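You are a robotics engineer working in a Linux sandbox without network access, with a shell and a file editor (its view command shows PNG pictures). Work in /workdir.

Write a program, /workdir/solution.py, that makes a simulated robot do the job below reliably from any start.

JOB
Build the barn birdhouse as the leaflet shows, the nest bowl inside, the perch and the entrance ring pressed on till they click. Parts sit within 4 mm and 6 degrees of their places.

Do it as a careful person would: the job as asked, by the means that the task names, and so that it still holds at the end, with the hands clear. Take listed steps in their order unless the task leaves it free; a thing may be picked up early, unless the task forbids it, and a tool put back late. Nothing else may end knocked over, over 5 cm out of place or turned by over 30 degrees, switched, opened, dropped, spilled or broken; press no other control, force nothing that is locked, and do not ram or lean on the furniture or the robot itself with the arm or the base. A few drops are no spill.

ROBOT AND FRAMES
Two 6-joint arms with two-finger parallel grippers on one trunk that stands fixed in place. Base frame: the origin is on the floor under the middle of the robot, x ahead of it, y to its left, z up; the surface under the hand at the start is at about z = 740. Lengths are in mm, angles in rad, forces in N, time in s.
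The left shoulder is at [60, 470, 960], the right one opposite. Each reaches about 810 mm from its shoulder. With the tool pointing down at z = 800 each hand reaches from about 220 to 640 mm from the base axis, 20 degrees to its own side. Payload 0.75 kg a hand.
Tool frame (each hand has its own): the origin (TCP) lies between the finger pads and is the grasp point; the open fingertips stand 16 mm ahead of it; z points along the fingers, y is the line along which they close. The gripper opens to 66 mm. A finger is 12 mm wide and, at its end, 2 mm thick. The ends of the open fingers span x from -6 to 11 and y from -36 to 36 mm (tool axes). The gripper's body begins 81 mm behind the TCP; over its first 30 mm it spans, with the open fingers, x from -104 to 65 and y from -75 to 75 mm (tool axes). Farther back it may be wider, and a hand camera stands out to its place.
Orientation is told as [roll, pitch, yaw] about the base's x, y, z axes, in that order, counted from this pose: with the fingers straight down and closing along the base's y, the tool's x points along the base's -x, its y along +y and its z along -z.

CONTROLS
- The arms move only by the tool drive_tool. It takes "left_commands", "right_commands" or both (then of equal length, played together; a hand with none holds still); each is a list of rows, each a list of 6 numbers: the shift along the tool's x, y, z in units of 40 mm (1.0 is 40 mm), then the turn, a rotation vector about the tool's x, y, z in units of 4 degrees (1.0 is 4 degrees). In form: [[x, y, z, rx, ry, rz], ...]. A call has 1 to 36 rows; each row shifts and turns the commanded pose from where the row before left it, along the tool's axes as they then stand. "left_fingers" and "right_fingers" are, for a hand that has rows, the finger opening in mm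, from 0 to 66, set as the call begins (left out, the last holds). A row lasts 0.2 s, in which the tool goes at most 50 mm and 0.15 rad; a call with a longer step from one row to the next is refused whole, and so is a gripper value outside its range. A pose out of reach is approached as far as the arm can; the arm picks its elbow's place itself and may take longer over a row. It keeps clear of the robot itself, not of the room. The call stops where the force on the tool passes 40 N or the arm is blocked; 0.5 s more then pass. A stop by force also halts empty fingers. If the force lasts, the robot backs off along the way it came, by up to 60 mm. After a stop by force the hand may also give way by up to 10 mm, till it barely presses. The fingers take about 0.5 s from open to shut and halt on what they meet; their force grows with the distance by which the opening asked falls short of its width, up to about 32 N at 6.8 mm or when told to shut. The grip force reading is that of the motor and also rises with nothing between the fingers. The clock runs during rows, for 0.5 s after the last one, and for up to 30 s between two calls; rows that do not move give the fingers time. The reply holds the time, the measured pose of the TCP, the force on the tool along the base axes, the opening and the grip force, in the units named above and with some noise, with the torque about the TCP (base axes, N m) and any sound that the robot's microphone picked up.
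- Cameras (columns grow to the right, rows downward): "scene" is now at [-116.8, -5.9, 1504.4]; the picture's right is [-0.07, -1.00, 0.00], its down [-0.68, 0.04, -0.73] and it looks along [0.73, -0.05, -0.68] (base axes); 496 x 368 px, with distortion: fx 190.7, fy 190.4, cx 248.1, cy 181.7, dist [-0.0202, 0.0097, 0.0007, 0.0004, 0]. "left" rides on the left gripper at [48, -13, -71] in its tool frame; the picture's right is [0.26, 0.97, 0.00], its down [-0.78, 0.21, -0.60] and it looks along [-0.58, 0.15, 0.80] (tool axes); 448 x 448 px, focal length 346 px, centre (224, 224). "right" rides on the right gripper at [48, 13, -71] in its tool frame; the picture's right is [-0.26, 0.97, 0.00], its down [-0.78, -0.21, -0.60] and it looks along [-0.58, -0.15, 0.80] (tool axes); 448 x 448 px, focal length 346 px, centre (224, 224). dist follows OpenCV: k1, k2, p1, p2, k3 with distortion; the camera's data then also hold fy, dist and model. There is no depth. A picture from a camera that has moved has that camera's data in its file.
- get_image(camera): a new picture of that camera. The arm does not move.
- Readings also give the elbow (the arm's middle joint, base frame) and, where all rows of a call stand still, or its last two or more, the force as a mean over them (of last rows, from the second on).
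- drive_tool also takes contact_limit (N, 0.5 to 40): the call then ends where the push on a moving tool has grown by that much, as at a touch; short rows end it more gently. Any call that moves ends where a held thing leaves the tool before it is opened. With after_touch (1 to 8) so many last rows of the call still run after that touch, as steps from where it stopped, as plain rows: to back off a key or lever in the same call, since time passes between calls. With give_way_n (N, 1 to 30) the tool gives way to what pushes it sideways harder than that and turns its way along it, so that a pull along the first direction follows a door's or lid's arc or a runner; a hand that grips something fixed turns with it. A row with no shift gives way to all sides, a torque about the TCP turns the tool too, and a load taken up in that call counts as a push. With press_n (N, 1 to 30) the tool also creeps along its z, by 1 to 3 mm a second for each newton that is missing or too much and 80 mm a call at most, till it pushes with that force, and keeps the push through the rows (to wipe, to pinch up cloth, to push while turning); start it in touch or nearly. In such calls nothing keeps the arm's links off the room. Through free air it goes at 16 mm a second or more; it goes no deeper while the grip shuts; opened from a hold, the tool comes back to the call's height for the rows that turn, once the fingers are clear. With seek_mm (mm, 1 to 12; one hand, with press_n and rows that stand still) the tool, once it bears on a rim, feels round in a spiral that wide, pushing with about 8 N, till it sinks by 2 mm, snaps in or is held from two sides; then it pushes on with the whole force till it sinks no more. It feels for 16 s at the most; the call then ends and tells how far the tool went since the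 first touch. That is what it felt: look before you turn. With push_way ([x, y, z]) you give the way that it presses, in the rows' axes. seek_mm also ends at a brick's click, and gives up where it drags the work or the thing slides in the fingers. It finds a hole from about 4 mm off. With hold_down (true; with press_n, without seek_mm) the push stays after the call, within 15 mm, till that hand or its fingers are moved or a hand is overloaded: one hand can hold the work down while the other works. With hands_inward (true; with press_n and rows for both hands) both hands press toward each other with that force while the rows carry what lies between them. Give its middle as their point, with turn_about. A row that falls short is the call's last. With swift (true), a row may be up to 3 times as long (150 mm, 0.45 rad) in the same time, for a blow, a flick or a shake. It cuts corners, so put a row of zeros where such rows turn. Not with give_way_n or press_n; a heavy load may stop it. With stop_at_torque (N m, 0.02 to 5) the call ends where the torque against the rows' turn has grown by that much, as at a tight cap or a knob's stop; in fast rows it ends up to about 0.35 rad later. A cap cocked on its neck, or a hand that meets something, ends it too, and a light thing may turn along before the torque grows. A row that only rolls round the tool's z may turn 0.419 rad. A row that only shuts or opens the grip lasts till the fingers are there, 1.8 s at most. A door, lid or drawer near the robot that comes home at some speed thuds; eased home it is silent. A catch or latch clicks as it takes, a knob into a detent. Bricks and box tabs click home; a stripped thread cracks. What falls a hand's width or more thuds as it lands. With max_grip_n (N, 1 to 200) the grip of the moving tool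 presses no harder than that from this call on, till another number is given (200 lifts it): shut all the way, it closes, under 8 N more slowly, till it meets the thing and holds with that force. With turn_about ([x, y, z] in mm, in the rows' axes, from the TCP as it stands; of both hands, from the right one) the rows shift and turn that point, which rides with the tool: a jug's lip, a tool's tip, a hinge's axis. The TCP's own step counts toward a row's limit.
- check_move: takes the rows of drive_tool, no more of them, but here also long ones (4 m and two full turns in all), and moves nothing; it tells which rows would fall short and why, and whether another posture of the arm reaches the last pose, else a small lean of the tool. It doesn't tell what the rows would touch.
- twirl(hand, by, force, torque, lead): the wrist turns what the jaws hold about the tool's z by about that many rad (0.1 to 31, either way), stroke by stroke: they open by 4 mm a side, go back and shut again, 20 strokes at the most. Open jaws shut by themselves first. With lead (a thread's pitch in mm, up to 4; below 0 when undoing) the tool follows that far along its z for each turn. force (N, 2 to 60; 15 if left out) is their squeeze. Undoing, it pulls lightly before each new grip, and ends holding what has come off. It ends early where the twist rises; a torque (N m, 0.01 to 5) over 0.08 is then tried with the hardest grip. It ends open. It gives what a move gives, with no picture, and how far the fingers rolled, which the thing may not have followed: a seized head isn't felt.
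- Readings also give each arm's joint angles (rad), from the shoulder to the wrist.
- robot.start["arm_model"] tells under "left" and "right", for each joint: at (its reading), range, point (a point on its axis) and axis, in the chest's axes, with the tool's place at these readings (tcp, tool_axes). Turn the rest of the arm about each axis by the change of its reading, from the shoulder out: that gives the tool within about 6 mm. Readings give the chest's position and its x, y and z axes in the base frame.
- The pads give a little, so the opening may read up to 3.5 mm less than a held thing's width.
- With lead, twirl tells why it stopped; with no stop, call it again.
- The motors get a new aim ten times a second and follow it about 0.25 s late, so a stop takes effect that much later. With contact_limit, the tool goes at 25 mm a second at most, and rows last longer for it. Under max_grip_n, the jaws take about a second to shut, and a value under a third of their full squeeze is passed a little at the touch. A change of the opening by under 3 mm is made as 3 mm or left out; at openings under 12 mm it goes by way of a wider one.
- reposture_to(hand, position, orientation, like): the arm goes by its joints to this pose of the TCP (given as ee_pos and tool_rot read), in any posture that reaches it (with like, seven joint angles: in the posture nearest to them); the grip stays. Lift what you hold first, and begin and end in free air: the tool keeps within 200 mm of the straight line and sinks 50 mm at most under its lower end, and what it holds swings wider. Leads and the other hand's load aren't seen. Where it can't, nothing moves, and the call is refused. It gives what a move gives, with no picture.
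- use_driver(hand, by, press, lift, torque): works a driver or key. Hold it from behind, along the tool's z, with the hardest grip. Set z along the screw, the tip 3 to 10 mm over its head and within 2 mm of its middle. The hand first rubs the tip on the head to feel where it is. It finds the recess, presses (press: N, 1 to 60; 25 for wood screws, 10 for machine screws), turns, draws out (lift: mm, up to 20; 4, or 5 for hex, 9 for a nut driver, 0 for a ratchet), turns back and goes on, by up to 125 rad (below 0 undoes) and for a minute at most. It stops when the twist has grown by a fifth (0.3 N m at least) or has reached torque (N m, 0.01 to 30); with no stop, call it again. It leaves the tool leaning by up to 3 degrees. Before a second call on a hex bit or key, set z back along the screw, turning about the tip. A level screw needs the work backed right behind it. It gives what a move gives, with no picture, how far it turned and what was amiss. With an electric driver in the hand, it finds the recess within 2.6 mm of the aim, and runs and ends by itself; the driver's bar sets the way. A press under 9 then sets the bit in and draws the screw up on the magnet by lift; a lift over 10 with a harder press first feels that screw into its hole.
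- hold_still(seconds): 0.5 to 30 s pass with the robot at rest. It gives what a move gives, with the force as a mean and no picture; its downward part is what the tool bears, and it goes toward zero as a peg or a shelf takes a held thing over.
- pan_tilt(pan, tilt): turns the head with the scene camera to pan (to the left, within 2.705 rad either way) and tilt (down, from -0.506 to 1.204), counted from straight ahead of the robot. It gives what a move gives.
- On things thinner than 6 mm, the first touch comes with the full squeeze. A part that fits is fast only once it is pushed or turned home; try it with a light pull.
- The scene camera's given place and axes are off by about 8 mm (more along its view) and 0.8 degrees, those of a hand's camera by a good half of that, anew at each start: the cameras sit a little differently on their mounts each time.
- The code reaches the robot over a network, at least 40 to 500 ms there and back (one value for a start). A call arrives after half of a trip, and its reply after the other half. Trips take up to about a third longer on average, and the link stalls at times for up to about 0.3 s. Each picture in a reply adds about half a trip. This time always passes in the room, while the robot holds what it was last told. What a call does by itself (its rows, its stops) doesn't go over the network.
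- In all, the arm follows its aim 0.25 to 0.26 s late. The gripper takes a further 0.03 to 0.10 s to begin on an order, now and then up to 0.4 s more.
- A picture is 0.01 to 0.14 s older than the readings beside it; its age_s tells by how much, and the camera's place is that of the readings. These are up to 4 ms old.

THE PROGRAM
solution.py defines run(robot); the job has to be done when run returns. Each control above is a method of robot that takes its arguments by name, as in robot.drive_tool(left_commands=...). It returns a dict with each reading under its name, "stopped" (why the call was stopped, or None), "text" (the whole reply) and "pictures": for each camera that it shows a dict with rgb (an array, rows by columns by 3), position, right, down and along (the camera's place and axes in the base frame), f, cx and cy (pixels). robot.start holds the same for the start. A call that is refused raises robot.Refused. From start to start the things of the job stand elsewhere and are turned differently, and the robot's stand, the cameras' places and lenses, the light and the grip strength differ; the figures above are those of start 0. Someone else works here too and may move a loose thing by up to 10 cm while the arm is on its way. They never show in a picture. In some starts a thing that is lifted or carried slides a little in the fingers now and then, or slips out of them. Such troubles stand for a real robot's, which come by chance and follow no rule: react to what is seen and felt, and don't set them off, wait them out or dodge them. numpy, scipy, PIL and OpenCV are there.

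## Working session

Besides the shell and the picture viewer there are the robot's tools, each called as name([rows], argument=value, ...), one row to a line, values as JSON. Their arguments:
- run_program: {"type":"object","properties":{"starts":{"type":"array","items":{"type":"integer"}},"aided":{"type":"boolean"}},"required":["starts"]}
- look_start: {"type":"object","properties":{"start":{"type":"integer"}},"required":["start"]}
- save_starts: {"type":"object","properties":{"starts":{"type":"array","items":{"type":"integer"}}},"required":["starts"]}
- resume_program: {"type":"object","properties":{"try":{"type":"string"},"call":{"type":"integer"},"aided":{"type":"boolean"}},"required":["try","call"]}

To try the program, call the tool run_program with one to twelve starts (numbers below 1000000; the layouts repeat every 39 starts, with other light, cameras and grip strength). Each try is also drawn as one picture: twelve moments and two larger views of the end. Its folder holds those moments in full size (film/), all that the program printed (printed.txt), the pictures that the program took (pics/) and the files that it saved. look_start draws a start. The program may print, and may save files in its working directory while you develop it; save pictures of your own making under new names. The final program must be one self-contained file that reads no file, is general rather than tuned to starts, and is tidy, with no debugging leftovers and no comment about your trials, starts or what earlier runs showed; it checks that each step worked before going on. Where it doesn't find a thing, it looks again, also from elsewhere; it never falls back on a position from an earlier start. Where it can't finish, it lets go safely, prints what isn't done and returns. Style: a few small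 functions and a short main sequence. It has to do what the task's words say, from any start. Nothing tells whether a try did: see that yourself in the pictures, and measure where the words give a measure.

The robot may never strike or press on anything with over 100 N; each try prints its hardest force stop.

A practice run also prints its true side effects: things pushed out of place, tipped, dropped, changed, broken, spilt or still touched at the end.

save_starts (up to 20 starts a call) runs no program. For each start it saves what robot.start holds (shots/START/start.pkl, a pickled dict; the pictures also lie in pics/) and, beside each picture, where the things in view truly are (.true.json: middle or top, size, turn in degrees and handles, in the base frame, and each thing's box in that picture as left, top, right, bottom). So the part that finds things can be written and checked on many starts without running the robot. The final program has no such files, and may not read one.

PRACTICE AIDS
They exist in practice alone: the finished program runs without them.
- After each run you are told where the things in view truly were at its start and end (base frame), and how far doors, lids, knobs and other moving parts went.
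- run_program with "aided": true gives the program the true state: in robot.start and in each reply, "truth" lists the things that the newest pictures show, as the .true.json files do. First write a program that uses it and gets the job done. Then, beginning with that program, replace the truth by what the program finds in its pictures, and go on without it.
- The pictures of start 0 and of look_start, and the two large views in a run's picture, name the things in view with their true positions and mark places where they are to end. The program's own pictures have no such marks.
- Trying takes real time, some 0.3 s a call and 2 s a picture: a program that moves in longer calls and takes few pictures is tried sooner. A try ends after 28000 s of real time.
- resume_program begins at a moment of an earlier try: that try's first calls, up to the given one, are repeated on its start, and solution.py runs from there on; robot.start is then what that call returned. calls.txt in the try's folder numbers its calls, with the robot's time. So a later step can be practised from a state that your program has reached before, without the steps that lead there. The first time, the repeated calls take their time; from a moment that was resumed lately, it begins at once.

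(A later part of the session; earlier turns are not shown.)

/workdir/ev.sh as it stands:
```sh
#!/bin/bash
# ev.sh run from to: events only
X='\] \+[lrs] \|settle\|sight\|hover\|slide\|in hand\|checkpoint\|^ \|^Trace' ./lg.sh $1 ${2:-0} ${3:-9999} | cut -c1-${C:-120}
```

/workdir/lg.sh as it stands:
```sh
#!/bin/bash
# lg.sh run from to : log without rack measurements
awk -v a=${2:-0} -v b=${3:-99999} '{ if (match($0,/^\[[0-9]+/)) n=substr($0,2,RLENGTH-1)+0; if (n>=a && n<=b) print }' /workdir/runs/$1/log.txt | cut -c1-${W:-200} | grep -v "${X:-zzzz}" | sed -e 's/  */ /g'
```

```bash
cd /workdir && cat src/s6_arm.py src/s5_world.py
```

```text
# ---------------------------------------------------------------- moving an arm

PARK = {"left": np.array([-.25, -.45, 1.95, 0, 1.45, 0]), "right": np.array([.25, -.45, 1.95, 0, 1.45, 0])}
DRAG = np.array([2.5, 16.8, 6.6, 2.3, 3.6, 2.6]) / 1000
LADEN = np.array([0, -.03, -.005, 0, 0, 0])
ROW_UNITS = np.repeat([40, np.radians(4)], 3)
OPEN = 66
GRIPPING, WEIGHTS = shift(PAD) @ spin(X, 180), np.array([1, 1, .3, 18, 18, 18])


def read_pose(reply, hand):
    turn = Rotation.from_euler("xyz", reply[hand + "_tool_rot"]).as_matrix()
    return pose(turn @ DOWN, reply[hand + "_ee_pos"])


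def rows_between(first, second, mm):
    """Joint rows from the first posture (left out) to the second, about mm apart."""
    count = 1 + int(np.abs((second - first) * LEVERS.clip(300)).max() / mm)
    return np.linspace(first, second, count + 1)[1:]


def route(room, start, goal, opening, load=None, margin=22):
    """Postures joined by straight joint moves that keep clear of everything, the wider the better."""
    ends = np.minimum(room.clearance([start, goal], opening, load) - 2, margin)

    def toll(first, second):
        rows, total = rows_between(first, second, 18), 0
        need = [end + .1 * norm((rows - joints) * LEVERS, axis=1) for end, joints in zip(ends, (start, goal))]
        need = np.minimum(np.minimum(*need), margin)
        for k in range(min(3, len(rows)))[::-1]:
            clear = room.clearance(rows[k::3], opening, load)
            if (clear < need[k::3]).any():
                return np.inf
            total += (np.maximum(22 - clear, 0) ** 2).sum() * .2
        return total

    def raised(joints):
        tool = forward(room.hand, joints)
        ways = [Z * 60, Z * 140, Z * 50 - tool[:3, 2] * 50, Z * 110 - tool[:3, 2] * 90, -tool[:3, 2] * 70]
        ways += [Z * 25 + way * 35 for way in (X, -X, Y, -Y)] * bool(room.clearance(joints, opening, load) < 12)
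        return [*backward(room.hand, [shift(way) @ tool for way in ways]), joints - [0, .15, 0, 0, 0, 0],
                joints - [0, .4, -.15, 0, 0, 0]]

    rng = np.random.default_rng(0)
    vias = raised(start) + raised(goal) + [PARK[room.hand]]
    vias += [start + (goal - start) * rng.uniform(0, 1, 6) + rng.normal([0, -.3, .1, 0, 0, 0], .25) for _ in range(30)]
    vias = [via for via in vias if leeway(via) > 0 and room.clearance(via, opening, load)[0] > 8]
    nodes = np.array([start, goal] + vias)
    length = norm((nodes[:, None] - nodes) * LEVERS, axis=2) + 40
    queue, done = [(0, 0, [0], True)], set()
    while queue:
        bound, cost, way, checked = heapq.heappop(queue)
        if way[-1] in done or bound == np.inf:
            continue
        if not checked:
            extra = toll(*nodes[way[-2:]])
            heapq.heappush(queue, (bound + extra, cost + extra, way, True))
        elif way[-1] == 1:
            return nodes[way]
        else:
            done.add(way[-1])
            for node, total in enumerate(cost + length[way[-1]]):
                heapq.heappush(queue, (total + length[node, 1] - 40, total, way + [node], False))
    if margin > 8:
        return route(room, start, goal, opening, load, margin - 8)
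    raise Trouble(f"the {room.hand} arm finds no free way")


def level_route(world, room, goal, opening, load):
    """Postures that carry the heavy floor on low and level, round things rather than over them; else any route."""
    hand, held, things = room.hand, world.pose("floor", room.hand), world.obstacles(["floor"], ground=False)

    def toll(rows):
        tools, clear = forward(hand, rows), room.clearance(rows, opening, load)
        shadow = (load @ tools[:, :3, :3].transpose(0, 2, 1) + tools[:, None, :3, 3]) * [1, 1, 0] + Z * (BOARD + 9)
        beside = distances(shadow, things).min(1)
        return 1 + np.maximum(22 - beside, 0) ** 2 / 60 + np.maximum(22 - clear, 0) ** 3 / 40

    spots = np.array([shift(x, y, 0) for x in range(-80, 241, 20) for y in range(-240, 241, 20)])
    frames = spots[:, None] @ forward(hand, goal) @ held @ np.array([spin(Z, yaw) for yaw in range(0, 360, 12)])
    joints = backward(hand, frames.reshape(-1, 4, 4) @ inv(held))
    joints = joints[(leeway(joints) > .02) & (joints[:, 1] < max(1.06, goal[1], world.joints(hand)[1]) + .02)]
    joints = np.vstack([world.joints(hand), goal, joints])
    frames, tolls = forward(hand, joints) @ held, np.concatenate([toll(rows) for rows in np.array_split(joints, 60)])
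    tree = KDTree(np.c_[frames[:, :2, 3], frames[:, :2, 0] * 90, joints * 25])
    steps = tree.sparse_distance_matrix(tree, 38, output_type="coo_matrix")
    steps.data = (steps.data + 1) * tolls[steps.col]
    onward, way = dijkstra(steps.tocsr(), indices=1, return_predecessors=True)[1], [0]
    while onward[way[-1]] >= 0:
        way.append(onward[way[-1]])
    log('level route', way[-1], tolls[way].round(), to_twist(frames[1] @ inv(frames[0]))[5])
    if way[-1] != 1 or tolls[way].max() > max(70, *tolls[:2]):
        return route(room, joints[0], goal, opening, load)
    return np.vstack([joints[0], (joints[way[:-1]] + joints[way[1:]]) / 2, goal])


class Arm:
    """Drives one arm in true joint angles, making up for the friction in its soft joints."""

    def __init__(self, robot, world, hand):
        self.robot, self.world, self.hand = robot, world, hand
        self.sag, self.drag, self.sense = np.array([0, -.004, -.001, 0, 0, 0]), DRAG, np.zeros(6)
        self.command, self.load, self.heard = read_pose(robot.start, hand), None, ""
        self.note(robot.start)
        self.aim = self.joints()

    def joints(self):
        return self.world.joints(self.hand)

    def tool(self):
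        return forward(self.hand, self.joints())

    def note(self, reply):
        for hand in HANDS:
            self.world.read[hand] = backward(hand, read_pose(reply, hand))
            self.world.opening[hand] = reply[hand + "_gripper_width"]
        self.reply = reply

    def send(self, commands, fingers=None):
        """Plays rows of commanded joint angles."""
        zero = self.joints() - self.world.read[self.hand]
        poses, rows = [self.command], []
        for target in forward(self.hand, np.atleast_2d(commands) - zero):
            mm, degrees = gap(poses[-1], target)
            for left in range(1 + int(max(mm / 46, degrees / 8.2)), 0, -1):
                rows.append(np.rint(to_twist(inv(poses[-1]) @ target) / left / ROW_UNITS * 400) / 400)
                poses.append(poses[-1] @ to_pose(rows[-1] * ROW_UNITS))
        grip = {} if fingers is None else {self.hand + "_fingers": float(fingers)}
        for first in range(0, len(rows), 36):
            chunk = np.array(rows[first:first + 36]).tolist()
            self.note(self.robot.drive_tool(**{self.hand + "_commands": chunk}, **grip))
            self.heard += str(self.reply.get("heard", ""))
            self.command = poses[first + len(chunk)]
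            if self.reply["stopped"]:
                self.command, self.aim = read_pose(self.reply, self.hand), self.joints()
                self.sense = np.zeros(6)
                raise Trouble(f"the {self.hand} arm was stopped")
            if "out of reach" in self.reply["text"]:
                self.command, self.aim = read_pose(self.reply, self.hand), self.joints()
                raise Trouble(f"the {self.hand} arm fell short")

    def lead(self, joints):
        """The command that takes the joints on to these angles, across their dead bands."""
        moving = np.abs(joints - self.aim) * LEVERS > .2
        self.sense, self.aim = np.where(moving, [np.sign(joints - self.aim), joints], [self.sense, self.aim])
        return joints + self.sag + self.sense * self.drag

    def learn(self, goal):
        """Corrects sag and drag by where the joints came to rest after a free move."""
        short = np.clip(goal - self.joints(), -.02, .02)
        self.sag = self.sag + short * [.35, .6, .4, .35, .35, .3]
        self.drag = np.clip(self.drag + np.clip(short * self.sense, -.004, .004) * .1, DRAG * .4, DRAG * 1.7)

    def follow(self, rows, fingers=None, free=True):
        """Plays rows of joint angles. A move in touch goes on from the last aim, a free one from where the arm is."""
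        if free:
            self.aim, self.sense = self.joints(), np.zeros(6)
        commands = [self.lead(joints) for joints in rows]
        self.send(commands + commands[-1:], fingers)
        if free:
            self.learn(rows[-1])

    def supple(self, tools, tip, weights, resting=True):
        """Joint rows for tool poses with the sticky shoulder at rest or easing in; the others keep the tip on its way."""
        rows = backward(self.hand, tools)
        easing = (self.aim[1] - rows[0, 1]) * np.maximum(1 - np.arange(len(rows)) / 7, 0)
        slope = weights[:, None] * (adjoint(inv(tools[-1] @ tip)) @ screws(self.hand, rows[-1]))
        way = np.insert(-np.linalg.lstsq(np.delete(slope, 1, 1), slope[:, 1], rcond=None)[0], 1, 1)
        give = .04 / np.abs(way).max()
        return rows + np.outer(np.clip(self.joints()[1] - rows[:, 1] if resting else easing, -give, give), way)

    def settle(self, tool, within, tip=GRIPPING, weights=WEIGHTS):
        """Runs up to a pose along the tip's axis, again and again till the tip (in the tool's frame) is in place."""
        def miss(joints):
            return to_twist(inv(tool @ tip) @ forward(self.hand, joints) @ tip)
        tools = np.array([tool @ tip @ shift(0, 0, back) @ inv(tip) for back in (4, 4, 2, 0)])
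        for turn, limit in enumerate(within * np.linspace(1, 1.8, 7)):
            rows = self.supple(tools, tip, weights)
            resting = norm(miss(rows[-1]) * weights) < limit * .6 and abs(rows[-1, 1] - self.joints()[1]) < .0003
            self.follow(rows if resting else backward(self.hand, tools[-1:]))
            log('      settle', int(resting), miss(self.joints()) * [1, 1, 1, 57, 57, 57], round(1000 * (self.joints() - backward(self.hand, tool))[1], 1))
            left = miss(self.joints())
            if norm(left * weights) < limit * (resting or within > .7) or turn and norm(left[:3]) > 7:
                return

    def line(self, tool, mm):
        distance, degrees = gap(self.tool(), tool)
        count = 1 + int(max(distance, degrees * 3) / mm)
        rows = backward(self.hand, [between(self.tool(), tool, (k + 1) / count) for k in range(count)])
        if leeway(rows).min() < -.07 or np.abs(np.diff(np.r_[[self.joints()], rows], axis=0)).max() > .6:
            raise Trouble(f"the {self.hand} arm can't go straight there")
        return rows

    def glide(self, tool, mm=10, fingers=None, free=True):
        self.follow(self.line(tool, mm), fingers, free)

    def haul(self, way):
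        """Draws what the hand grips along a way, leading the soft arm by as much as it takes."""
        start, lead = self.tool(), np.zeros(3)
        for _ in range(9):
            miss = start[:3, 3] + way - self.tool()[:3, 3]
            log('      haul', miss, lead, self.reply[self.hand + '_ft_force'])
            if miss @ unit(way) < 4:
                return
            leads = np.linspace(lead, lead + unit(miss) * min(norm(miss), 16), 6)[1:]
            self.follow(backward(self.hand, [shift(lead) @ start for lead in leads]), free=False)
            lead = leads[-1]

    def carried(self):
        return carry(self.world.pose(self.load, self.hand), HULLS[self.load]) if self.load else None

    def travel(self, goal, fingers=None):
        """Goes round everything to a posture, slowly where it passes close and after a stop by force."""
        if leeway(goal) < -.06:
            raise Trouble(f"the {self.hand} arm does not reach that far")
        bulk = max(self.world.opening[self.hand], fingers or 0), self.carried()
        for pace in np.array([1, .5, .3]) * {None: 19, "floor": 10}.get(self.load, 14):
            room = Room(self.world, self.hand, [self.load])
            way = level_route(self.world, room, goal, *bulk) if self.load == "floor" else route(room, self.joints(), goal, *bulk)
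            rows = np.vstack([rows_between(a, b, pace * np.clip(min(a[2], b[2]), .4, 1)) for a, b in zip(way, way[1:])])
            rows = rows[(room.clearance(rows, *bulk) < 22) | (np.arange(len(rows))[::-1] % 2 == 0)]
            braking = [rows[-2] * (1 - share) + rows[-1] * share for share in (.65, .9, 1)] if len(rows) > 1 else rows
            with contextlib.suppress(Trouble):
                return self.follow(np.vstack([rows[:-1], braking]), fingers)
            if self.load and self.world.opening[self.hand] < 3:
                raise Lost(self.load)
        raise Trouble(f"the {self.hand} arm is held up")

    def park(self):
        if norm((self.joints() - PARK[self.hand]) * LEVERS) > 40:
            self.travel(PARK[self.hand])

    def grip(self, opening):
        """Sets the fingers, again if that is stopped. Gives the width that they reach."""
        self.heard = ""
        for _ in range(3):
            self.aim, self.sense = self.joints(), np.zeros(6)
            with contextlib.suppress(Trouble):
                self.send([self.aim + self.sag] * 4, opening)
                break
        return self.world.opening[self.hand]

    def let_go(self, opening):
        self.sag, self.load = self.unladen if self.load else self.sag, None
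        self.grip(opening)
        self.glide(self.tool() @ shift(0, 0, -BACK_OFF), 7)


HULLS = {name: shape.hull() for name, shape in SHAPES.items() if name != "board"}

# ---------------------------------------------------------------- what is where

JOINT_DOUBT = np.array([.015, .008, .01, .035, .03, .035])
TRUNK = [(shift(-60, 0, 805), np.array([230, 600, 35]))] + [
    (shift(*SHOULDER[hand][:2], 920), np.array([75, 75, 90])) for hand in HANDS]
# Round the board's first place: the leaflet behind it, and the wall and the cloth to its right.
SURROUNDS = np.array([[(near + 28 * k, -20 - half, 67 * k - 6), (400, half - 20, 67 * k + 61)]
                      for k in range(4) for near, half in ((200, 230), (218, 310))]
                     + [[(-999, -999, -99), (999, -662, 999)], [(230, -999, -99), (999, -450, 80)]])


class World:
    """A Kalman filter over the joints' zero errors, the cameras' mounts and the poses of all things."""

    def __init__(self):
        names = [*HANDS, "left eye", "right eye", "scene eye", *SHAPES]
        self.slot = {name: slice(6 * i, 6 * i + 6) for i, name in enumerate(names)}
        self.state, self.cover = np.zeros(6 * len(names)), np.zeros((6 * len(names),) * 2)
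        self.parent, self.base, self.read, self.opening, self.blocked, self.home = {}, {}, {}, {}, [], None
        for hand in HANDS:
            self.cover[self.slot[hand], self.slot[hand]] = np.diag(JOINT_DOUBT ** 2)

    def put(self, name, parent, frame, cover, twist=0):
        slot = self.slot[name]
        self.parent[name], self.base[name], self.state[slot] = parent, frame, twist
        self.cover[slot] = self.cover[:, slot] = 0
        self.cover[slot, slot] = cover

    def loosen(self, name, cover):
        self.cover[self.slot[name], self.slot[name]] += cover

    def slack(self, name):
        """How a thing may have slid: in the fingers, in its seat or on the board."""
        holder = self.parent[name]
        if holder in HANDS:
            move, cover = adjoint(self.pose(holder, name) @ shift(PAD)), spread((1, .2, 1), (1.5, 2, .6))
        elif "wall" in name or "gable" in name or holder == "board" and name in RACKED:
            move, cover = adjoint(shift(0, 0, SHAPES[name].boxes[:, 0, 2].min() + 8)), spread(.3, (1, .4, .3))
        else:
            move = adjoint(pose(self.pose(name, holder)[:3, :3].T))
            cover = spread((.35, 1, .35), .6) if holder == "floor" else spread((1, 1, .1), (.1, .1, .8))
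        return move @ cover @ move.T

    def slacken(self, name, scale=1):
        """Allows for a small slide since the last look; a mounted part stays near its seat."""
        if self.parent[name] == "floor":
            for values in (self.state, self.cover, self.cover.T):
                values[self.slot[name]] *= .8
        self.loosen(name, self.slack(name) * scale ** 2)

    def tried(self, tools):
        """Which of these tool poses are near one that was tried in vain."""
        misses = [norm((tools - vain)[..., :3, :] * [60, 60, 60, 1], axis=(-2, -1)) for vain in self.blocked]
        return np.min([np.full(tools.shape[:-2], np.inf), *misses], 0) < 22

    def forget(self, name):
        self.parent.pop(name, None)

    def known(self):
        return [name for name in SHAPES if name in self.parent and self.parent[name] in (None, *HANDS, *self.parent)]

    def joints(self, hand):
        return self.read[hand] + self.state[self.slot[hand]]

    def shape(self, name):
        return fingers_shape(self.opening[name]) if name in HANDS else SHAPES[name]

    def locate(self, name):
        """The pose in the base frame, and how it moves with the state."""
        slope = np.zeros((6, len(self.state)))
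        if name is None:
            return EYE, slope
        if name in HANDS:
            slope[:, self.slot[name]] = screws(name, self.joints(name))
            return forward(name, self.joints(name)), slope
        frame, slope = self.locate(self.parent[name])
        frame = frame @ self.base[name] @ to_pose(self.state[self.slot[name]])
        slope[:, self.slot[name]] = adjoint(frame)
        return frame, slope

    def pose(self, name, within=None):
        return inv(self.locate(within)[0]) @ self.locate(name)[0]

    def relate(self, name, within):
        (frame, slope), (outer, outer_slope) = self.locate(name), self.locate(within)
        return inv(outer) @ frame, adjoint(inv(frame)) @ (slope - outer_slope)

    def doubt(self, name, within):
        slope = self.relate(name, within)[1]
        return slope @ self.cover @ slope.T + spread(.12, .07)

    def fuse(self, name, eye, fit):
        start = self.state.copy()
        for _ in range(3):
            frame, slope = self.relate(name, eye)
            miss = to_twist(inv(frame) @ fit.frame) + slope @ (self.state - start)
            gain = self.cover @ slope.T @ inv(np.eye(6) + fit.matrix @ self.doubt(name, eye))
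            self.state = start + gain @ (fit.matrix @ miss + fit.vector)
        self.cover -= gain @ fit.matrix @ slope @ self.cover
        self.cover = (self.cover + self.cover.T) / 2

    def obstacles(self, ignore=(), ground=True):
        """Inverse poses and half sizes of all boxes, with or without the table and the board's top."""
        names = [name for name in self.known() if name not in ignore]
        groups = [(self.pose(name), SHAPES[name].boxes[2 * (name == "board" and not ground):]) for name in names]
        if "board" in names:
            groups.append((self.pose("board") if self.home is None else self.home, SURROUNDS))
        boxes = TRUNK + [(frame @ shift(box.mean(0)), (box[1] - box[0]) / 2) for frame, group in groups for box in group]
        return inv(np.array([frame for frame, _ in boxes])), np.array([half for _, half in boxes])


def distances(points, obstacles):
    """Distance of each point from the nearest box; negative inside."""
    frames, halves = obstacles
    flat = points.reshape(-1, 3).astype(np.float32)
    out = np.inf
    for frame, half in zip(frames.astype(np.float32), halves.astype(np.float32)):
        beyond = np.abs(flat @ frame[:3, :3].T + frame[:3, 3]) - half
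        outside = np.maximum(beyond, 0)
        inside = np.minimum(np.maximum(np.maximum(beyond[:, 0], beyond[:, 1]), beyond[:, 2]), 0)
        out = np.minimum(out, np.sqrt(np.einsum("ij,ij->i", outside, outside)) + inside)
    return out.reshape(points.shape[:-1])


class Room:
    """The free space for one arm, with the other arm and all things as they stand."""

    def __init__(self, world, hand, ignore=(), rival=None):
        self.hand, other = hand, OTHER[hand]
        self.obstacles = world.obstacles(ignore)
        centres, radii = spheres(other, np.array([world.joints(other) if rival is None else rival]), world.opening[other])
        self.rival = centres[0], np.maximum(radii, 5)

    def free(self, points):
        centres, radii = self.rival
        apart = cdist(points.reshape(-1, 3), centres)
        apart -= radii
        return np.minimum(distances(points, self.obstacles), apart.min(1).reshape(points.shape[:-1]))

    def clearance(self, joints, opening, load=None, nimble=1):
        """Least clearance of the arm and of the points that it carries, for each row of joint angles.

        That of the fingers, which need less, counts nimble times."""
        joints = np.atleast_2d(joints)
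        centres, radii = spheres(self.hand, joints, opening)
        if load is not None:
            tools = forward(self.hand, joints)
            centres = np.concatenate([centres, load @ tools[:, :3, :3].transpose(0, 2, 1) + tools[:, None, :3, 3]], 1)
            radii = np.r_[radii, np.zeros(len(load))]
        return ((self.free(centres) - radii) * np.where(radii > 0, 1, nimble)).min(1)
```

```bash
cd /workdir && for s in 200 206; do echo == $s; ./ev.sh 045_start$s | tail -32; done
```

```text
== 200
[239 593s] gripped far wall 7.0 [ 0.76 0.33 0.15 -0.09 -0.14 -0.04]
[247 609s] hampered? 0.4 35.3 0.47
[261 622s] splay False
[261 622s] off far wall 1.0 0.1
[261 622s] plan near wall left 10.7 z [ 0.64 -0. -0.77]
[269 637s] gripped near wall 7.0 [ 0.04 0.95 -0.24 0.09 0.18 -0.09]
[273 644s] !! drive_tool None thud time: 644.1 | left_ee_pos: [426.5, 127.1, 1028.8] | left_tool_rot: [0.309, 0.866, 1.9
[274 646s] DROPPED near wall 7 16 [ 423.15 130.28 1018.85]
[274 646s] TROUBLE the near wall is not where it was
[278 651s] spot score near wall 0.81
[280 671s] plan near wall left -1.2 z [ 0.5 -0. -0.87]
[280 671s] raising near wall left -0.0 z [-0.81 -0.54 -0.22]
[283 682s] !! drive_tool stopped in row 7 (left hand): the force on the tool passed its limit at 41 N (the readings are 
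[283 682s] TROUBLE the left arm was stopped
[283 682s] plan near wall left -1.0 z [ 0.5 -0. -0.87]
[283 682s] raising near wall left -0.6 z [-0.81 -0.54 -0.23]
[285 692s] !! drive_tool stopped in row 4 (left hand): the force on the tool passed its limit at 45 N (the readings are 
[286 694s] !! drive_tool stopped in row 5 (left hand): the force on the tool passed its limit at 40 N (the readings are 
[287 696s] !! drive_tool stopped in row 6 (left hand): the force on the tool passed its limit at 40 N (the readings are 
[287 696s] TROUBLE the left arm is held up
[287 696s] plan near wall left -1.0 z [ 0.5 -0. -0.87]
[287 696s] raising near wall right -0.4 z [-0.81 -0.54 -0.23]
[288 703s] TROUBLE the right arm does not reach that far
[288 703s] plan near wall left -1.0 z [ 0.5 -0. -0.87]
[288 703s] raising near wall right -0.4 z [-0.81 -0.54 -0.23]
[288 703s] TROUBLE the right arm does not reach that far
[288 703s] plan near wall left -1.0 z [ 0.5 -0. -0.87]
[288 703s] raising near wall right -0.4 z [-0.81 -0.54 -0.23]
[288 703s] TROUBLE the right arm does not reach that far
[288 703s] Traceback (most recent call last):
bird.Trouble: the right arm does not reach that far

== 206
[264 544s] plan front gable left 5.9 z [ 0.77 -0. -0.64]
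[274 569s] gripped front gable 7.2 [ 0.57 0.02 -1.45 -0.08 0.04 -0.16]
[278 580s] !! drive_tool None thud, thud time: 580.1 | left_ee_pos: [564.9, 155.5, 1155.2] | left_tool_rot: [-0.337, -0.
[279 582s] DROPPED front gable 27 75 [ 563.02 154.9 1153.75]
[279 582s] TROUBLE the front gable is not where it was
[283 590s] spot score front gable 0.17
[286 602s] spot score front gable 0.15
[289 614s] spot score front gable 0.15
[291 616s] spot score front gable 0.15
[294 628s] spot score front gable 0.15
[296 632s] spot score front gable 0.83
[298 663s] plan front gable left -3.3 z [ 0.5 -0. -0.87]
[298 663s] raising front gable right -0.5 z [0.63 0.78 0. ]
[300 675s] !! drive_tool stopped in row 11 (right hand): the arm was blocked (hand on something outside); the commanded 
[301 681s] !! drive_tool stopped in row 27 (right hand): the force on the tool passed its limit at 57 N (the readings ar
[302 685s] !! drive_tool stopped in row 14 (right hand): the force on the tool passed its limit at 50 N (the readings ar
[302 685s] TROUBLE the right arm is held up
[302 685s] plan front gable left -3.3 z [ 0.5 -0. -0.87]
[302 685s] raising front gable left -0.4 z [0.63 0.78 0. ]
[304 695s] TROUBLE the left arm does not reach that far
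[304 695s] plan front gable left -3.3 z [ 0.5 -0. -0.87]
[304 695s] raising front gable left -0.4 z [0.63 0.78 0. ]
[304 695s] TROUBLE the left arm does not reach that far
[304 695s] plan front gable left -3.3 z [ 0.5 -0. -0.87]
[304 695s] raising front gable left -0.4 z [0.63 0.78 0. ]
[304 695s] TROUBLE the left arm does not reach that far
[304 695s] plan front gable left -3.3 z [ 0.5 -0. -0.87]
[304 695s] raising front gable left -0.4 z [0.63 0.78 0. ]
[304 695s] TROUBLE the left arm does not reach that far
[304 695s] Traceback (most recent call last):
bird.Trouble: the left arm does not reach that far
```

```bash
cd /workdir && cat src/s9_scout.py src/s7_eyes.py; sed -n 1,73p src/s4_kinematics.py
```

```text
# ---------------------------------------------------------------- finding the parts

SMALL = ("beam", "bowl", "hat", "ring", "cupola", "perch")
SWEEPS = [(-60, -290), (-60, 290), (-80, 150), (-80, -100), (110, -90), (110, 60), (90, 330), (-150, 380),
          (-150, -380), (60, -380), (170, 250)]


class Scout:
    """Moves the hand cameras about to calibrate the arms and to find things."""

    def __init__(self, robot):
        self.robot, self.world = robot, World()
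        self.arms = {hand: Arm(robot, self.world, hand) for hand in HANDS}
        self.eyes = Eyes(robot, self.world)

    def post(self, hand, point, distance, wish, unlike=(), ignore=()):
        """Turns a hand's camera on a point. False where the arm can't get a view."""
        for joints in itertools.islice(vantages(self.world, hand, point, distance, wish, unlike, ignore), 3):
            with contextlib.suppress(Trouble):
                self.arms[hand].travel(joints, OPEN)
                return True
        return False

    def watch(self, hand, *view, **options):
        if self.post(hand, *view, **options):
            self.eyes.take(hand)
            return True
        return False

    def nearer(self, point):
        """The hand on a point's side, or else the empty one; the other arm is parked."""
        hand = min(HANDS, key=lambda hand: (bool(self.arms[hand].load), norm(point - SHOULDER[hand])))
        self.arms[OTHER[hand]].park()
        return hand

    def overview(self, names):
        """Finds large things with the head's camera."""
        for arm in self.arms.values():
            arm.park()
        for pan, tilt in ((0, .9), (-.25, .8), (.25, 1)):
            self.robot.pan_tilt(pan=pan, tilt=tilt)
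            self.eyes.take("scene")
            if all(self.eyes.spot(name) for name in names):
                return
        raise Trouble(f"the {' or the '.join(names)} is not in sight")

    def calibrate(self, hand):
        """Views the floor from unlike postures, which tells the arm's errors."""
        used = []
        self.arms[OTHER[hand]].park()
        for distance in (300, 250, 280, 230, 250):
            if self.watch(hand, self.world.pose("floor")[:3, 3], distance, -Z * .4, used):
                used.append(self.world.joints(hand))
                if self.eyes.measure("floor", far=False) or self.eyes.spot("floor"):
                    self.eyes.measure_all([name for name in self.world.known() if name != "floor"])
                    for name in self.missing(SMALL) * (len(used) > 2):
                        self.eyes.spot(name)

    def missing(self, names):
        return [name for name in names if name not in self.world.parent]

    def sweep(self, names, first=()):
        """Looks over the board place by place, and then closer at what was glimpsed, till these things are found."""
        glimpsed, tried, board = [], [], self.world.pose("board")
        for point in [*first, *carry(board, level(SWEEPS, 15))]:
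            if self.missing(names) and self.watch(self.nearer(point), point, 290, -Z, ignore=SHAPES):
                self.eyes.measure_all(self.world.known())
                for name in [name for name in self.missing(names) if not self.eyes.spot(name)]:
                    glimpsed += self.eyes.glimpses(name)
        glimpsed.sort(key=lambda glimpse: (np.abs(carry(inv(board), glimpse[1])[:2]) > [170, 400]).any())
        while glimpsed and len(tried) < 14:
            name, point = glimpsed.pop(0)
            again = sum(norm(point - other) < 40 for other in tried)
            if self.missing([name]) and again < 3:
                tried.append(point)
                hand, size = self.nearer(point), np.ptp(HULLS[name], axis=0).max()
                wish = -Z + (0, unit(point - SHOULDER[hand]), X * .6)[again]
                if self.watch(hand, point, 160 + size, wish) and not self.eyes.spot(name):
                    glimpsed += self.eyes.glimpses(name)

    def regard(self, hand, name):
        """Measures a fallen plate, or a part that the other hand holds, face on. True if it is seen."""
        for side in (1, -1, .3):
            frame = self.world.pose(name) @ shift(SHAPES[name].boxes[0].mean(0))
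            facing = frame[:3, 1] * np.sign(frame[:3, 1] @ (unit(frame[:3, 3] - SHOULDER[hand]) - Z))
            if self.watch(hand, frame[:3, 3], 220, facing * side - Z * .6, ignore=[name]):
                self.world.slacken(name, 2)
                if self.eyes.measure(name):
                    return True
                if self.world.parent[name] not in HANDS:
                    self.eyes.spot(name)
        return False

    def inspect(self, name, parent, frame):
        """Looks for a thing at a given seat, from one side after another. True if it is there."""
        point = carry(self.world.pose(parent) @ frame, SHAPES[name].boxes[0].mean(0))
        for wish in (X - Z, Y - Z, -Y - Z):
            self.world.put(name, parent, frame, spread(1.5, 1.5))
            if self.watch(self.nearer(point), point, 230, wish * .6, ignore=[name]) and self.eyes.measure(name):
                return True
        self.world.forget(name)
        return False

    def close_up(self, name, wish):
        """Measures a loose part from near by. Gives how far the camera is toward its z, 0 if it isn't seen there."""
        point = self.world.pose(name)[:3, 3]
        if self.watch(self.nearer(point), point, 150, wish * 2, ignore=[name]):
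            if (self.eyes.measure(name) or self.eyes.spot(name)) and norm(self.world.pose(name)[:3, 3] - point) < 20:
                return unit(self.world.pose(self.eyes.eye, name)[:3, 3])[2]
        return 0

    def orient_hat(self):
        """Tells which way the hat's slot runs, by its dark."""
        for wish in (0, X * .4, Y * .4, 0):
            if self.close_up("hat", wish - Z) > .45:
                along, across = [self.eyes.brightness("hat", level(np.outer([-5, 5], way), 23.5)) for way in np.eye(2)]
                log('orient hat', along, across)
                if abs(along - across) > .5:
                    return self.eyes.rest("hat", self.world.pose("hat") @ (EYE if along < across else CROSSWISE), 1, 2)
        raise Lost("hat")

    def orient_perch(self):
        """Tells which end of the perch has the dark socket."""
        axis, socket = self.world.pose("perch")[:3, 2], np.zeros(3)
        for wish in (axis - Z * .6, -axis - Z * .6, axis - Z, -axis - Z):
            toward = self.close_up("perch", wish)
            if abs(toward) > .45:
                inner, rim = np.array([[self.eyes.brightness("perch", level(circle(radius), z))
                                        for z in np.linspace(15, 21, 13) * np.sign(toward)] for radius in (2.4, 3.9)])
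                socket += ((rim - inner).max() - .26) * np.sign(toward) * self.world.pose("perch")[:3, 2]
                log('orient perch', toward, (rim - inner).max(), socket)
            if norm(socket) > .4:
                break
        if not socket.any():
            raise Lost("perch")
        frame = self.world.pose("perch")
        self.eyes.rest("perch", frame @ (EYE if socket @ frame[:3, 2] < 0 else spin(X, 180)), 1, 2)

    def survey(self):
        self.overview(["board", "floor"])
        for name, frame in RACKED.items():
            self.world.put(name, "board", frame, spread(.8, 1))
        for hand in HANDS:
            self.calibrate(hand)
        self.sweep(SMALL)
        self.world.home = self.world.pose("board")

# ---------------------------------------------------------------- looking and finding

def rests(lift, step, span, lying=EYE):
    return [shift(0, 0, lift) @ spin(Z, yaw) @ lying for yaw in range(0, span, step)]


# For things that lie about: their paint, the area it shows (mm2) and the ways they may rest.
LOOSE = {
    "board": ("red", (5000, 90000), [EYE]),
    "floor": ("green", (2500, 45000), rests(26, 15, 360)),
    "bowl": ("brown", (500, 5000), rests(0, 1, 1)),
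    "ring": ("white", (300, 2600), rests(6, 1, 1)),
    "perch": ("yellow", (130, 900), rests(6.5, 15, 360, spin(Y, 90))),
    "beam": ("white", (700, 7500), rests(4, 10, 180) + rests(7, 10, 360, spin(Y, 90))),
    "cupola": ("white", (300, 2600), rests(0, 15, 90)),
    "hat": ("teal", (400, 3000), rests(0, 15, 180)),
}
LEANING = [spin(X, 90)] + [spin(X, tilt) @ spin(Y, roll) for tilt in (70, 45, 22, 4) for roll in range(0, 360, 30)]
ONE_FACE = [rest for lying in LEANING for rest in rests(12, 18, 360, lying @ shift(0, 0, -40))]
EITHER_FACE = ONE_FACE + [rest @ spin(Z, 180) for rest in ONE_FACE]
# The same for things that may have fallen.
FALLEN = {
    **dict.fromkeys(("far wall", "near wall", "flower gable"), ("red", (1200, 24000), ONE_FACE)),
    **dict.fromkeys(("first panel", "second panel"), ("navy", (2000, 20000), ONE_FACE)),
    "front gable": ("red", (1200, 24000), EITHER_FACE),
    "vane": ("yellow", (200, 2000), EITHER_FACE),
    **{name: (*LOOSE[name][:2], [rest for tilt in tilts for rest in rests(15, 15, 360, spin(X, tilt))])
       for name, tilts in {"bowl": (0, 79, 180), "cupola": (0, 90), "hat": (0, 110, 180)}.items()},
}
STOCK = joined({name: RACKED[name] for name in RACKED if "wall" in name or "gable" in name})
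REACH = np.repeat([1, 60], 3)


class Eyes:
    """Takes pictures and keeps the world up to date with them."""

    def __init__(self, robot, world):
        self.robot, self.world, self.fallen = robot, world, set()
        self.cast = {camera: np.zeros(3) for camera in (*HANDS, "scene")}
        self.mount = {}
        for hand in HANDS:
            self.mount[hand] = inv(read_pose(robot.start, hand)) @ Picture(robot.start["pictures"][hand], 0).told
            world.put(hand + " eye", hand, self.mount[hand], spread(4.5, .45))

    def take(self, camera):
        world = self.world
        self.picture = Picture(self.robot.get_image(camera=camera)["pictures"][camera], self.cast[camera])
        self.eye = camera + " eye"
        if camera in HANDS:
            world.read[camera] = backward(camera, self.picture.told @ inv(self.mount[camera]))
        else:
            world.put(self.eye, None, self.picture.told, spread(7, .8))
        bare = self.backdrop(None)[1].astype(int) == PAINT["board"]
        if bare.sum() > 8000:
            self.cast[camera] += (np.median(self.picture.tint[bare], 0) - MEAN[PAINT["board"]]) * [.15, .4, .4]

    def backdrop(self, without):
        """Rendering of everything known but one thing."""
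        world, view = self.world, inv(self.world.pose(self.eye))
        names = [name for name in world.known() + list(HANDS) if name != without]
        near, paints = self.picture.render([(world.shape(name), view @ world.pose(name)) for name in names])
        for hand in HANDS:
            centres, radii = spheres(hand, world.joints(hand)[None], 0)
            for centre, radius in zip(carry(view, centres[0]), radii * .9):
                if radius > 0 and centre[2] > radius * 1.5:
                    place = tuple(self.picture.project(centre).astype(int).tolist())
                    cv2.circle(near, place, int(radius * self.picture.focal / centre[2]), 1 / centre[2], -1)
        return near, paints

    def fit(self, name, backdrop, shape=None, slack=0, start=np.zeros(6)):
        return Fit(self.picture, shape or self.world.shape(name), self.world.pose(name, self.eye),
                   self.world.doubt(name, self.eye) + slack, backdrop, start)

    def measure(self, name, far=True):
        """Refines a thing's pose on the last picture, if need be allowing for a far slip. False if it isn't there."""
        backdrop, slack, trials = self.backdrop(name), self.world.slack(name), []
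        sizes, ways = np.linalg.eigh(slack * np.outer(REACH, REACH))
        starts = [ways[:, k] * sizes[k] ** .5 * share / REACH for k in (-1, -2) for share in (4, -4)]
        tries = [(0, .3, np.zeros(6)), (2.5, .44, np.zeros(6))] + [(6, .51, start) for start in [np.zeros(6), *starts]]
        for scale, least, start in tries[:None if far else 1]:
            fit = self.fit(name, backdrop, slack=slack * scale ** 2, start=start)
            sound = fit.count >= (50 if scale else 20) and fit.fill > (.3 if scale else .15) and fit.surprise < 7
            trials.append(((fit.quality - least) * sound, -len(trials), fit, scale))
            if max(trials)[0] > (.17 if len(trials) < 3 else .06) or trials[0][2].count < 12:
                break
        margin, _, fit, scale = max(trials)
        self.last, self.scale = fit, _
        if margin > 0:
            self.world.loosen(name, slack * scale ** 2)
            self.world.fuse(name, self.eye, fit)
        return margin > 0

    def brightness(self, name, points):
        """How bright the last picture is at the darker of these points of a thing."""
        pixels = self.picture.project(carry(self.world.pose(name, self.eye), points))
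        return np.percentile(sample(self.picture.tint, pixels[None])[..., 0], 25)

    def in_view(self, name):
        centre = carry(self.world.pose(name, self.eye), SHAPES[name].boxes[0].mean(0))
        return 30 < centre[2] < 480 and self.picture.inside(self.picture.project(centre), 0)

    def measure_all(self, names):
        return [name for name in names if name != "board" and self.in_view(name) and self.measure(name, far=False)]

    def ground(self, pixel, z):
        camera = self.world.pose(self.eye)
        ray = camera[:3, :3] @ self.picture.rays(pixel)
        return camera[:3, 3] + ray * (z - camera[2, 3]) / min(ray[2], -.05)

    def traits(self, name):
        return (LOOSE | FALLEN if name in self.fallen else FALLEN | LOOSE)[name]

    def footing(self, name, point):
        """How high over the board a thing rests at a point: one that has fallen may lie on the floor."""
        onto = name in self.fallen - {"floor"} and (np.abs(carry(inv(self.world.pose("floor")), point)[:2] + [0, 10]) < [80, 90]).all()
        return 26 * onto

    def blobs(self, name, backdrop):
        """Patches of a thing's paint that nothing known accounts for."""
        paint, (least, most), _ = self.traits(name)
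        lawn = (backdrop[1].astype(int) == PAINT["green"]) & (name in self.fallen)
        taken = (backdrop[1] >= PAINT["white" if name in {*RACKED, *self.fallen} else "wood"]) & ~lawn
        taken = cv2.dilate(np.uint8(taken), np.ones((5, 5))) > 0
        mask = np.uint8((self.picture.classes == PAINT[paint]) & ~taken)
        mask = cv2.morphologyEx(mask, cv2.MORPH_OPEN, np.ones((2, 2)))
        merged = cv2.dilate(mask, np.ones((13, 13) if name in ("board", "floor", *RACKED) else (3, 3)))
        count, labels = cv2.connectedComponents(merged)
        found, furniture = [], self.world.obstacles(HULLS, ground=False)
        for blob in [(labels == k) & (mask > 0) for k in range(1, count) if (labels == k).sum() > 25]:
            middle = np.argwhere(blob).mean(0)[::-1]
            place = self.ground(middle, BOARD + 15 + self.footing(name, self.ground(middle, BOARD + 35)))
            area = blob.sum() * (carry(inv(self.world.pose(self.eye)), place)[2] / self.picture.focal) ** 2
            clear = distances(place + Z * 20 * (name in self.fallen), furniture) > 0
            if clear and least < area < most and 190 < place[0] < 800 and -720 < place[1] < 560:
                found.append((area, place, blob))
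        return sorted(found, key=lambda item: -item[0])[:5]

    def overlay(self, name, shape, frame, blob, backdrop):
        """Slides a resting shape under a blob. Gives how well the two agree, and the pose."""
        view, middle, agree = inv(self.world.pose(self.eye)), np.argwhere(blob).mean(0)[::-1], 0
        for _ in range(2):
            frame = self.seated(name, frame)[0]
            near, paints = self.picture.render([(shape, view @ frame)], backdrop)
            shown = (paints.astype(int) == PAINT[self.traits(name)[0]]) & (near > backdrop[0])
            shown &= (paints % 1 < .25) | (self.traits(name)[0] != "white")
            if not shown.any():
                return 0, frame
            centre = np.argwhere(shown).mean(0)[::-1]
            frame = shift(self.ground(middle, BOARD + 15) - self.ground(centre, BOARD + 15)) @ frame
            shown = np.roll(shown, np.rint(middle - centre).astype(int), (1, 0))
            agree = (shown & blob).sum() / (shown | blob).sum()
        return agree, frame

    def seated(self, name, frame):
        """A pose let down onto the board, the table or the edge between them; its doubts, and what it moves with."""
        if name in ("board", "floor"):
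            return frame, .4, .3, "board" if name == "floor" else None
        hull = carry(inv(self.world.pose("board")) @ frame, HULLS[name])
        beyond, foot = (np.abs(hull[:, :2]) - [170, 400]).max(1), hull[:, 2] < hull[:, 2].min() + 2
        drop = 6 if beyond.min() > 4 else 2 if beyond.max() > -4 else 0
        drop = -self.footing(name, carry(frame, HULLS[name][foot].mean(0))) or drop
        frame = shift(0, 0, -drop - hull[:, 2].min()) @ frame
        return (frame, 2.5, 8, None) if drop == 2 else (frame, .7, .7, None if drop > 0 else "board")

    def rest(self, name, frame, mm, degrees):
        """Notes a thing as resting at about this pose; a plate or a fallen floor may lean on something."""
        frame, sink, tilt, ground = self.seated(name, frame)
        if name in RACKED or name == "floor" and name in self.fallen:
            frame, sink, tilt = shift(0, 0, 3) @ frame, 7, 8
        turn = adjoint(inv(frame) @ shift(carry(frame, SHAPES[name].boxes[0].mean(0) * (name in RACKED))))
        cover = turn @ spread((mm, mm, sink), (tilt, tilt, degrees)) @ turn.T
        self.world.put(name, ground, inv(self.world.pose(ground)) @ frame, cover)

    def guesses(self, name, shape, backdrop):
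        """Resting poses under the patches of a thing's paint, each with how well it covers its patch."""
        for _, place, blob in self.blobs(name, backdrop):
            if name in ("board", "floor") or not (blob[[1, -2]].any() or blob[:, [1, -2]].any()):
                middle = shift(place - ((80, 250, 15) if name == "board" else (0, 0, 15)))
                laid = [self.overlay(name, shape, middle @ rest, blob, backdrop) for rest in self.traits(name)[2]]
                laid.sort(key=lambda item: -item[0])
                yield from [item for item in laid[:20 if name in RACKED else 6] if item[0] > max(.3, laid[0][0] * .6)]

    def spot(self, name):
        """Searches the whole of the last picture for a loose thing. One that isn't found keeps its last place."""
        world = self.world
        former = world.pose(name) if name in world.parent else None
        mounted = {part: world.base[part] for part, holder in world.parent.items() if holder == name}
        shape = STOCK if name == "board" else joined({name: EYE, **mounted})
        world.forget(name)
        backdrop, trials = self.backdrop(name), []
        guesses = list(self.guesses(name, shape, backdrop))
        if name == "floor" and mounted:
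            guesses += [(1, shift(x, y, 0) @ former) for x, y in itertools.product((0, -40, 40), repeat=2)]
        if name in RACKED:
            guesses += [(1, world.pose("board") @ RACKED[name])]
        if name == "beam":
            guesses += [(agree, frame @ shift(Y * y)) for agree, frame in guesses[:4] for y in (-40, 40)]
        for agree, frame in guesses:
            self.rest(name, frame, 15 if name in ("board", "floor") else 6, 2 if name == "board" else 8)
            fit = self.fit(name, backdrop, shape)
            alone = self.picture.render([(shape, fit.frame)])[0]
            whole = self.picture.inside(self.picture.project(carry(fit.frame, shape.edges[:, 0])), 0).mean()
            whole *= (alone > backdrop[0]).sum() / ((alone > 0).sum() + 1)
            sure = min(1, fit.count / 40, whole / .8, fit.fill / .5)
            trials.append((fit.quality * sure + agree * .15, fit, frame))
            world.forget(name)
        score, fit, frame = max(trials, key=lambda trial: trial[0], default=(0, None, None))
        log('spot score', name, round(score, 2))
        found = score > (.62 if self.traits(name)[0] == "white" else .5)
        if found:
            self.rest(name, frame, 25, 12)
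            world.fuse(name, self.eye, fit)
        elif former is not None:
            self.rest(name, former, 8, 4)
        return found

    def glimpses(self, name):
        """Places on the last picture where a thing that isn't found may be."""
        return [(name, place) for _, place, _ in self.blobs(name, self.backdrop(name))[:2]]

# ---------------------------------------------------------------- the arms' kinematics

HANDS = ("left", "right")
OTHER = dict(zip(HANDS, HANDS[::-1]))
SHOULDER = {"left": np.array([60, 470, 959.9]), "right": np.array([60, -470, 959.9])}
UPPER, FORE, HAND = 305.94, 300, 199.7
DOWN = np.diag([-1., 1, -1])
PAD = np.array([3.8, 0, 10])
# Joints: heading, upper arm from the vertical, elbow bend, forearm roll, wrist bend, tool roll.
LOWEST = np.array([-2, -1.2, .47, -2.95, .25, -2.95])
HIGHEST = np.array([2, 1.37, 2.5, 2.95, 2.1, 2.95])
LEVERS = np.array([500, 500, 350, 150, 200, 60])
# Spheres (x, y, z, radius) round the gripper's rail, its camera housings and the wrist.
BODY = np.array([(x, y, -88, 22) for x in (-12, 10) for y in (-62, -37, -12, 12, 37, 62)] + [
    (x, y, z, 22) for x, z in ((-103, -112), (-78, -121), (-48, -121)) for y in (-14, 14)] + [
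    (52, -14, -78, 19), (52, 14, -78, 19), (30, 0, -90, 20), (-6, 0, -118, 36), (0, 0, -160, 37), (0, 0, -200, 38)], float)


def swivel(axis, angles):
    cross = np.cross(np.eye(3), axis)
    angles = np.asarray(angles)[..., None, None]
    return np.eye(3) + np.sin(angles) * cross + (1 - np.cos(angles)) * (cross @ cross)


def chain(hand, joints):
    """Orientations of the six links, and the places of elbow and wrist."""
    links = list(itertools.accumulate(
        [swivel(axis, joints[..., k]) for k, axis in enumerate((Z, Y, Y, Z, Y, Z))], np.matmul))
    elbow = SHOULDER[hand] + links[1][..., 2] * UPPER
    return links, elbow, elbow + links[2][..., 2] * FORE


def forward(hand, joints):
    links, _, wrist = chain(hand, joints)
    tool = np.zeros(joints.shape[:-1] + (4, 4)) + EYE
    tool[..., :3, :3], tool[..., :3, 3] = links[5], wrist + links[5][..., 2] * HAND
    return tool


def backward(hand, tool):
    tool = np.asarray(tool)
    x, y, z = np.moveaxis(tool[..., :3, 3] - tool[..., :3, 2] * HAND - SHOULDER[hand], -1, 0)
    bend = np.arccos(np.clip((x * x + y * y + z * z - UPPER ** 2 - FORE ** 2) / (2 * UPPER * FORE), -1, 1))
    heading = np.arctan2(y, x)
    lift = np.arctan2(np.hypot(x, y), z) - np.arctan2(FORE * np.sin(bend), UPPER + FORE * np.cos(bend))
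    rest = swivel(Y, -lift - bend) @ swivel(Z, -heading) @ tool[..., :3, :3]
    return np.stack([heading, lift, bend, np.arctan2(rest[..., 1, 2], rest[..., 0, 2]),
                     np.arccos(np.clip(rest[..., 2, 2], -1, 1)),
                     np.arctan2(rest[..., 2, 1], -rest[..., 2, 0])], -1)


def screws(hand, joints):
    """Motion of the tool (at the base frame's origin) for a small turn of each joint."""
    links, elbow, wrist = chain(hand, joints)
    axes = np.array([link[:, k] for link, k in zip(links, (2, 1, 1, 2, 1, 2))])
    return np.c_[np.cross([SHOULDER[hand]] * 2 + [elbow] + [wrist] * 3, axes), axes].T


def leeway(joints):
    """How far the joints are from their limits; negative when out of reach."""
    return np.minimum(joints - LOWEST, HIGHEST - joints).min(-1)


def spheres(hand, joints, opening):
    """Centres and radii of spheres that cover an arm, for rows of joint angles."""
    cuts = np.array([finger_section(opening, side, z) for z in (16, 8, 0, -10, -22, -36, -52, -70) for side in (-1, 1)])
    fingers = np.vstack([*cuts, *(cuts[6:, ::2] + cuts[6:, 1::2]) / 2])
    links, elbow, wrist = chain(hand, joints)
    local = np.vstack([fingers, BODY[:, :3]]) + [0, 0, HAND]
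    arm = [wrist + (elbow - wrist) * share for share in (.17, .35, .55, .77, 1)]
    centres = np.concatenate([wrist[:, None] + local @ links[5].transpose(0, 2, 1), np.stack(arm, 1)], 1)
    return centres, np.r_[np.where(fingers[:, 2] > 12, -2.5, 0), BODY[:, 3], 36, 38, 38, 38, 45]
```

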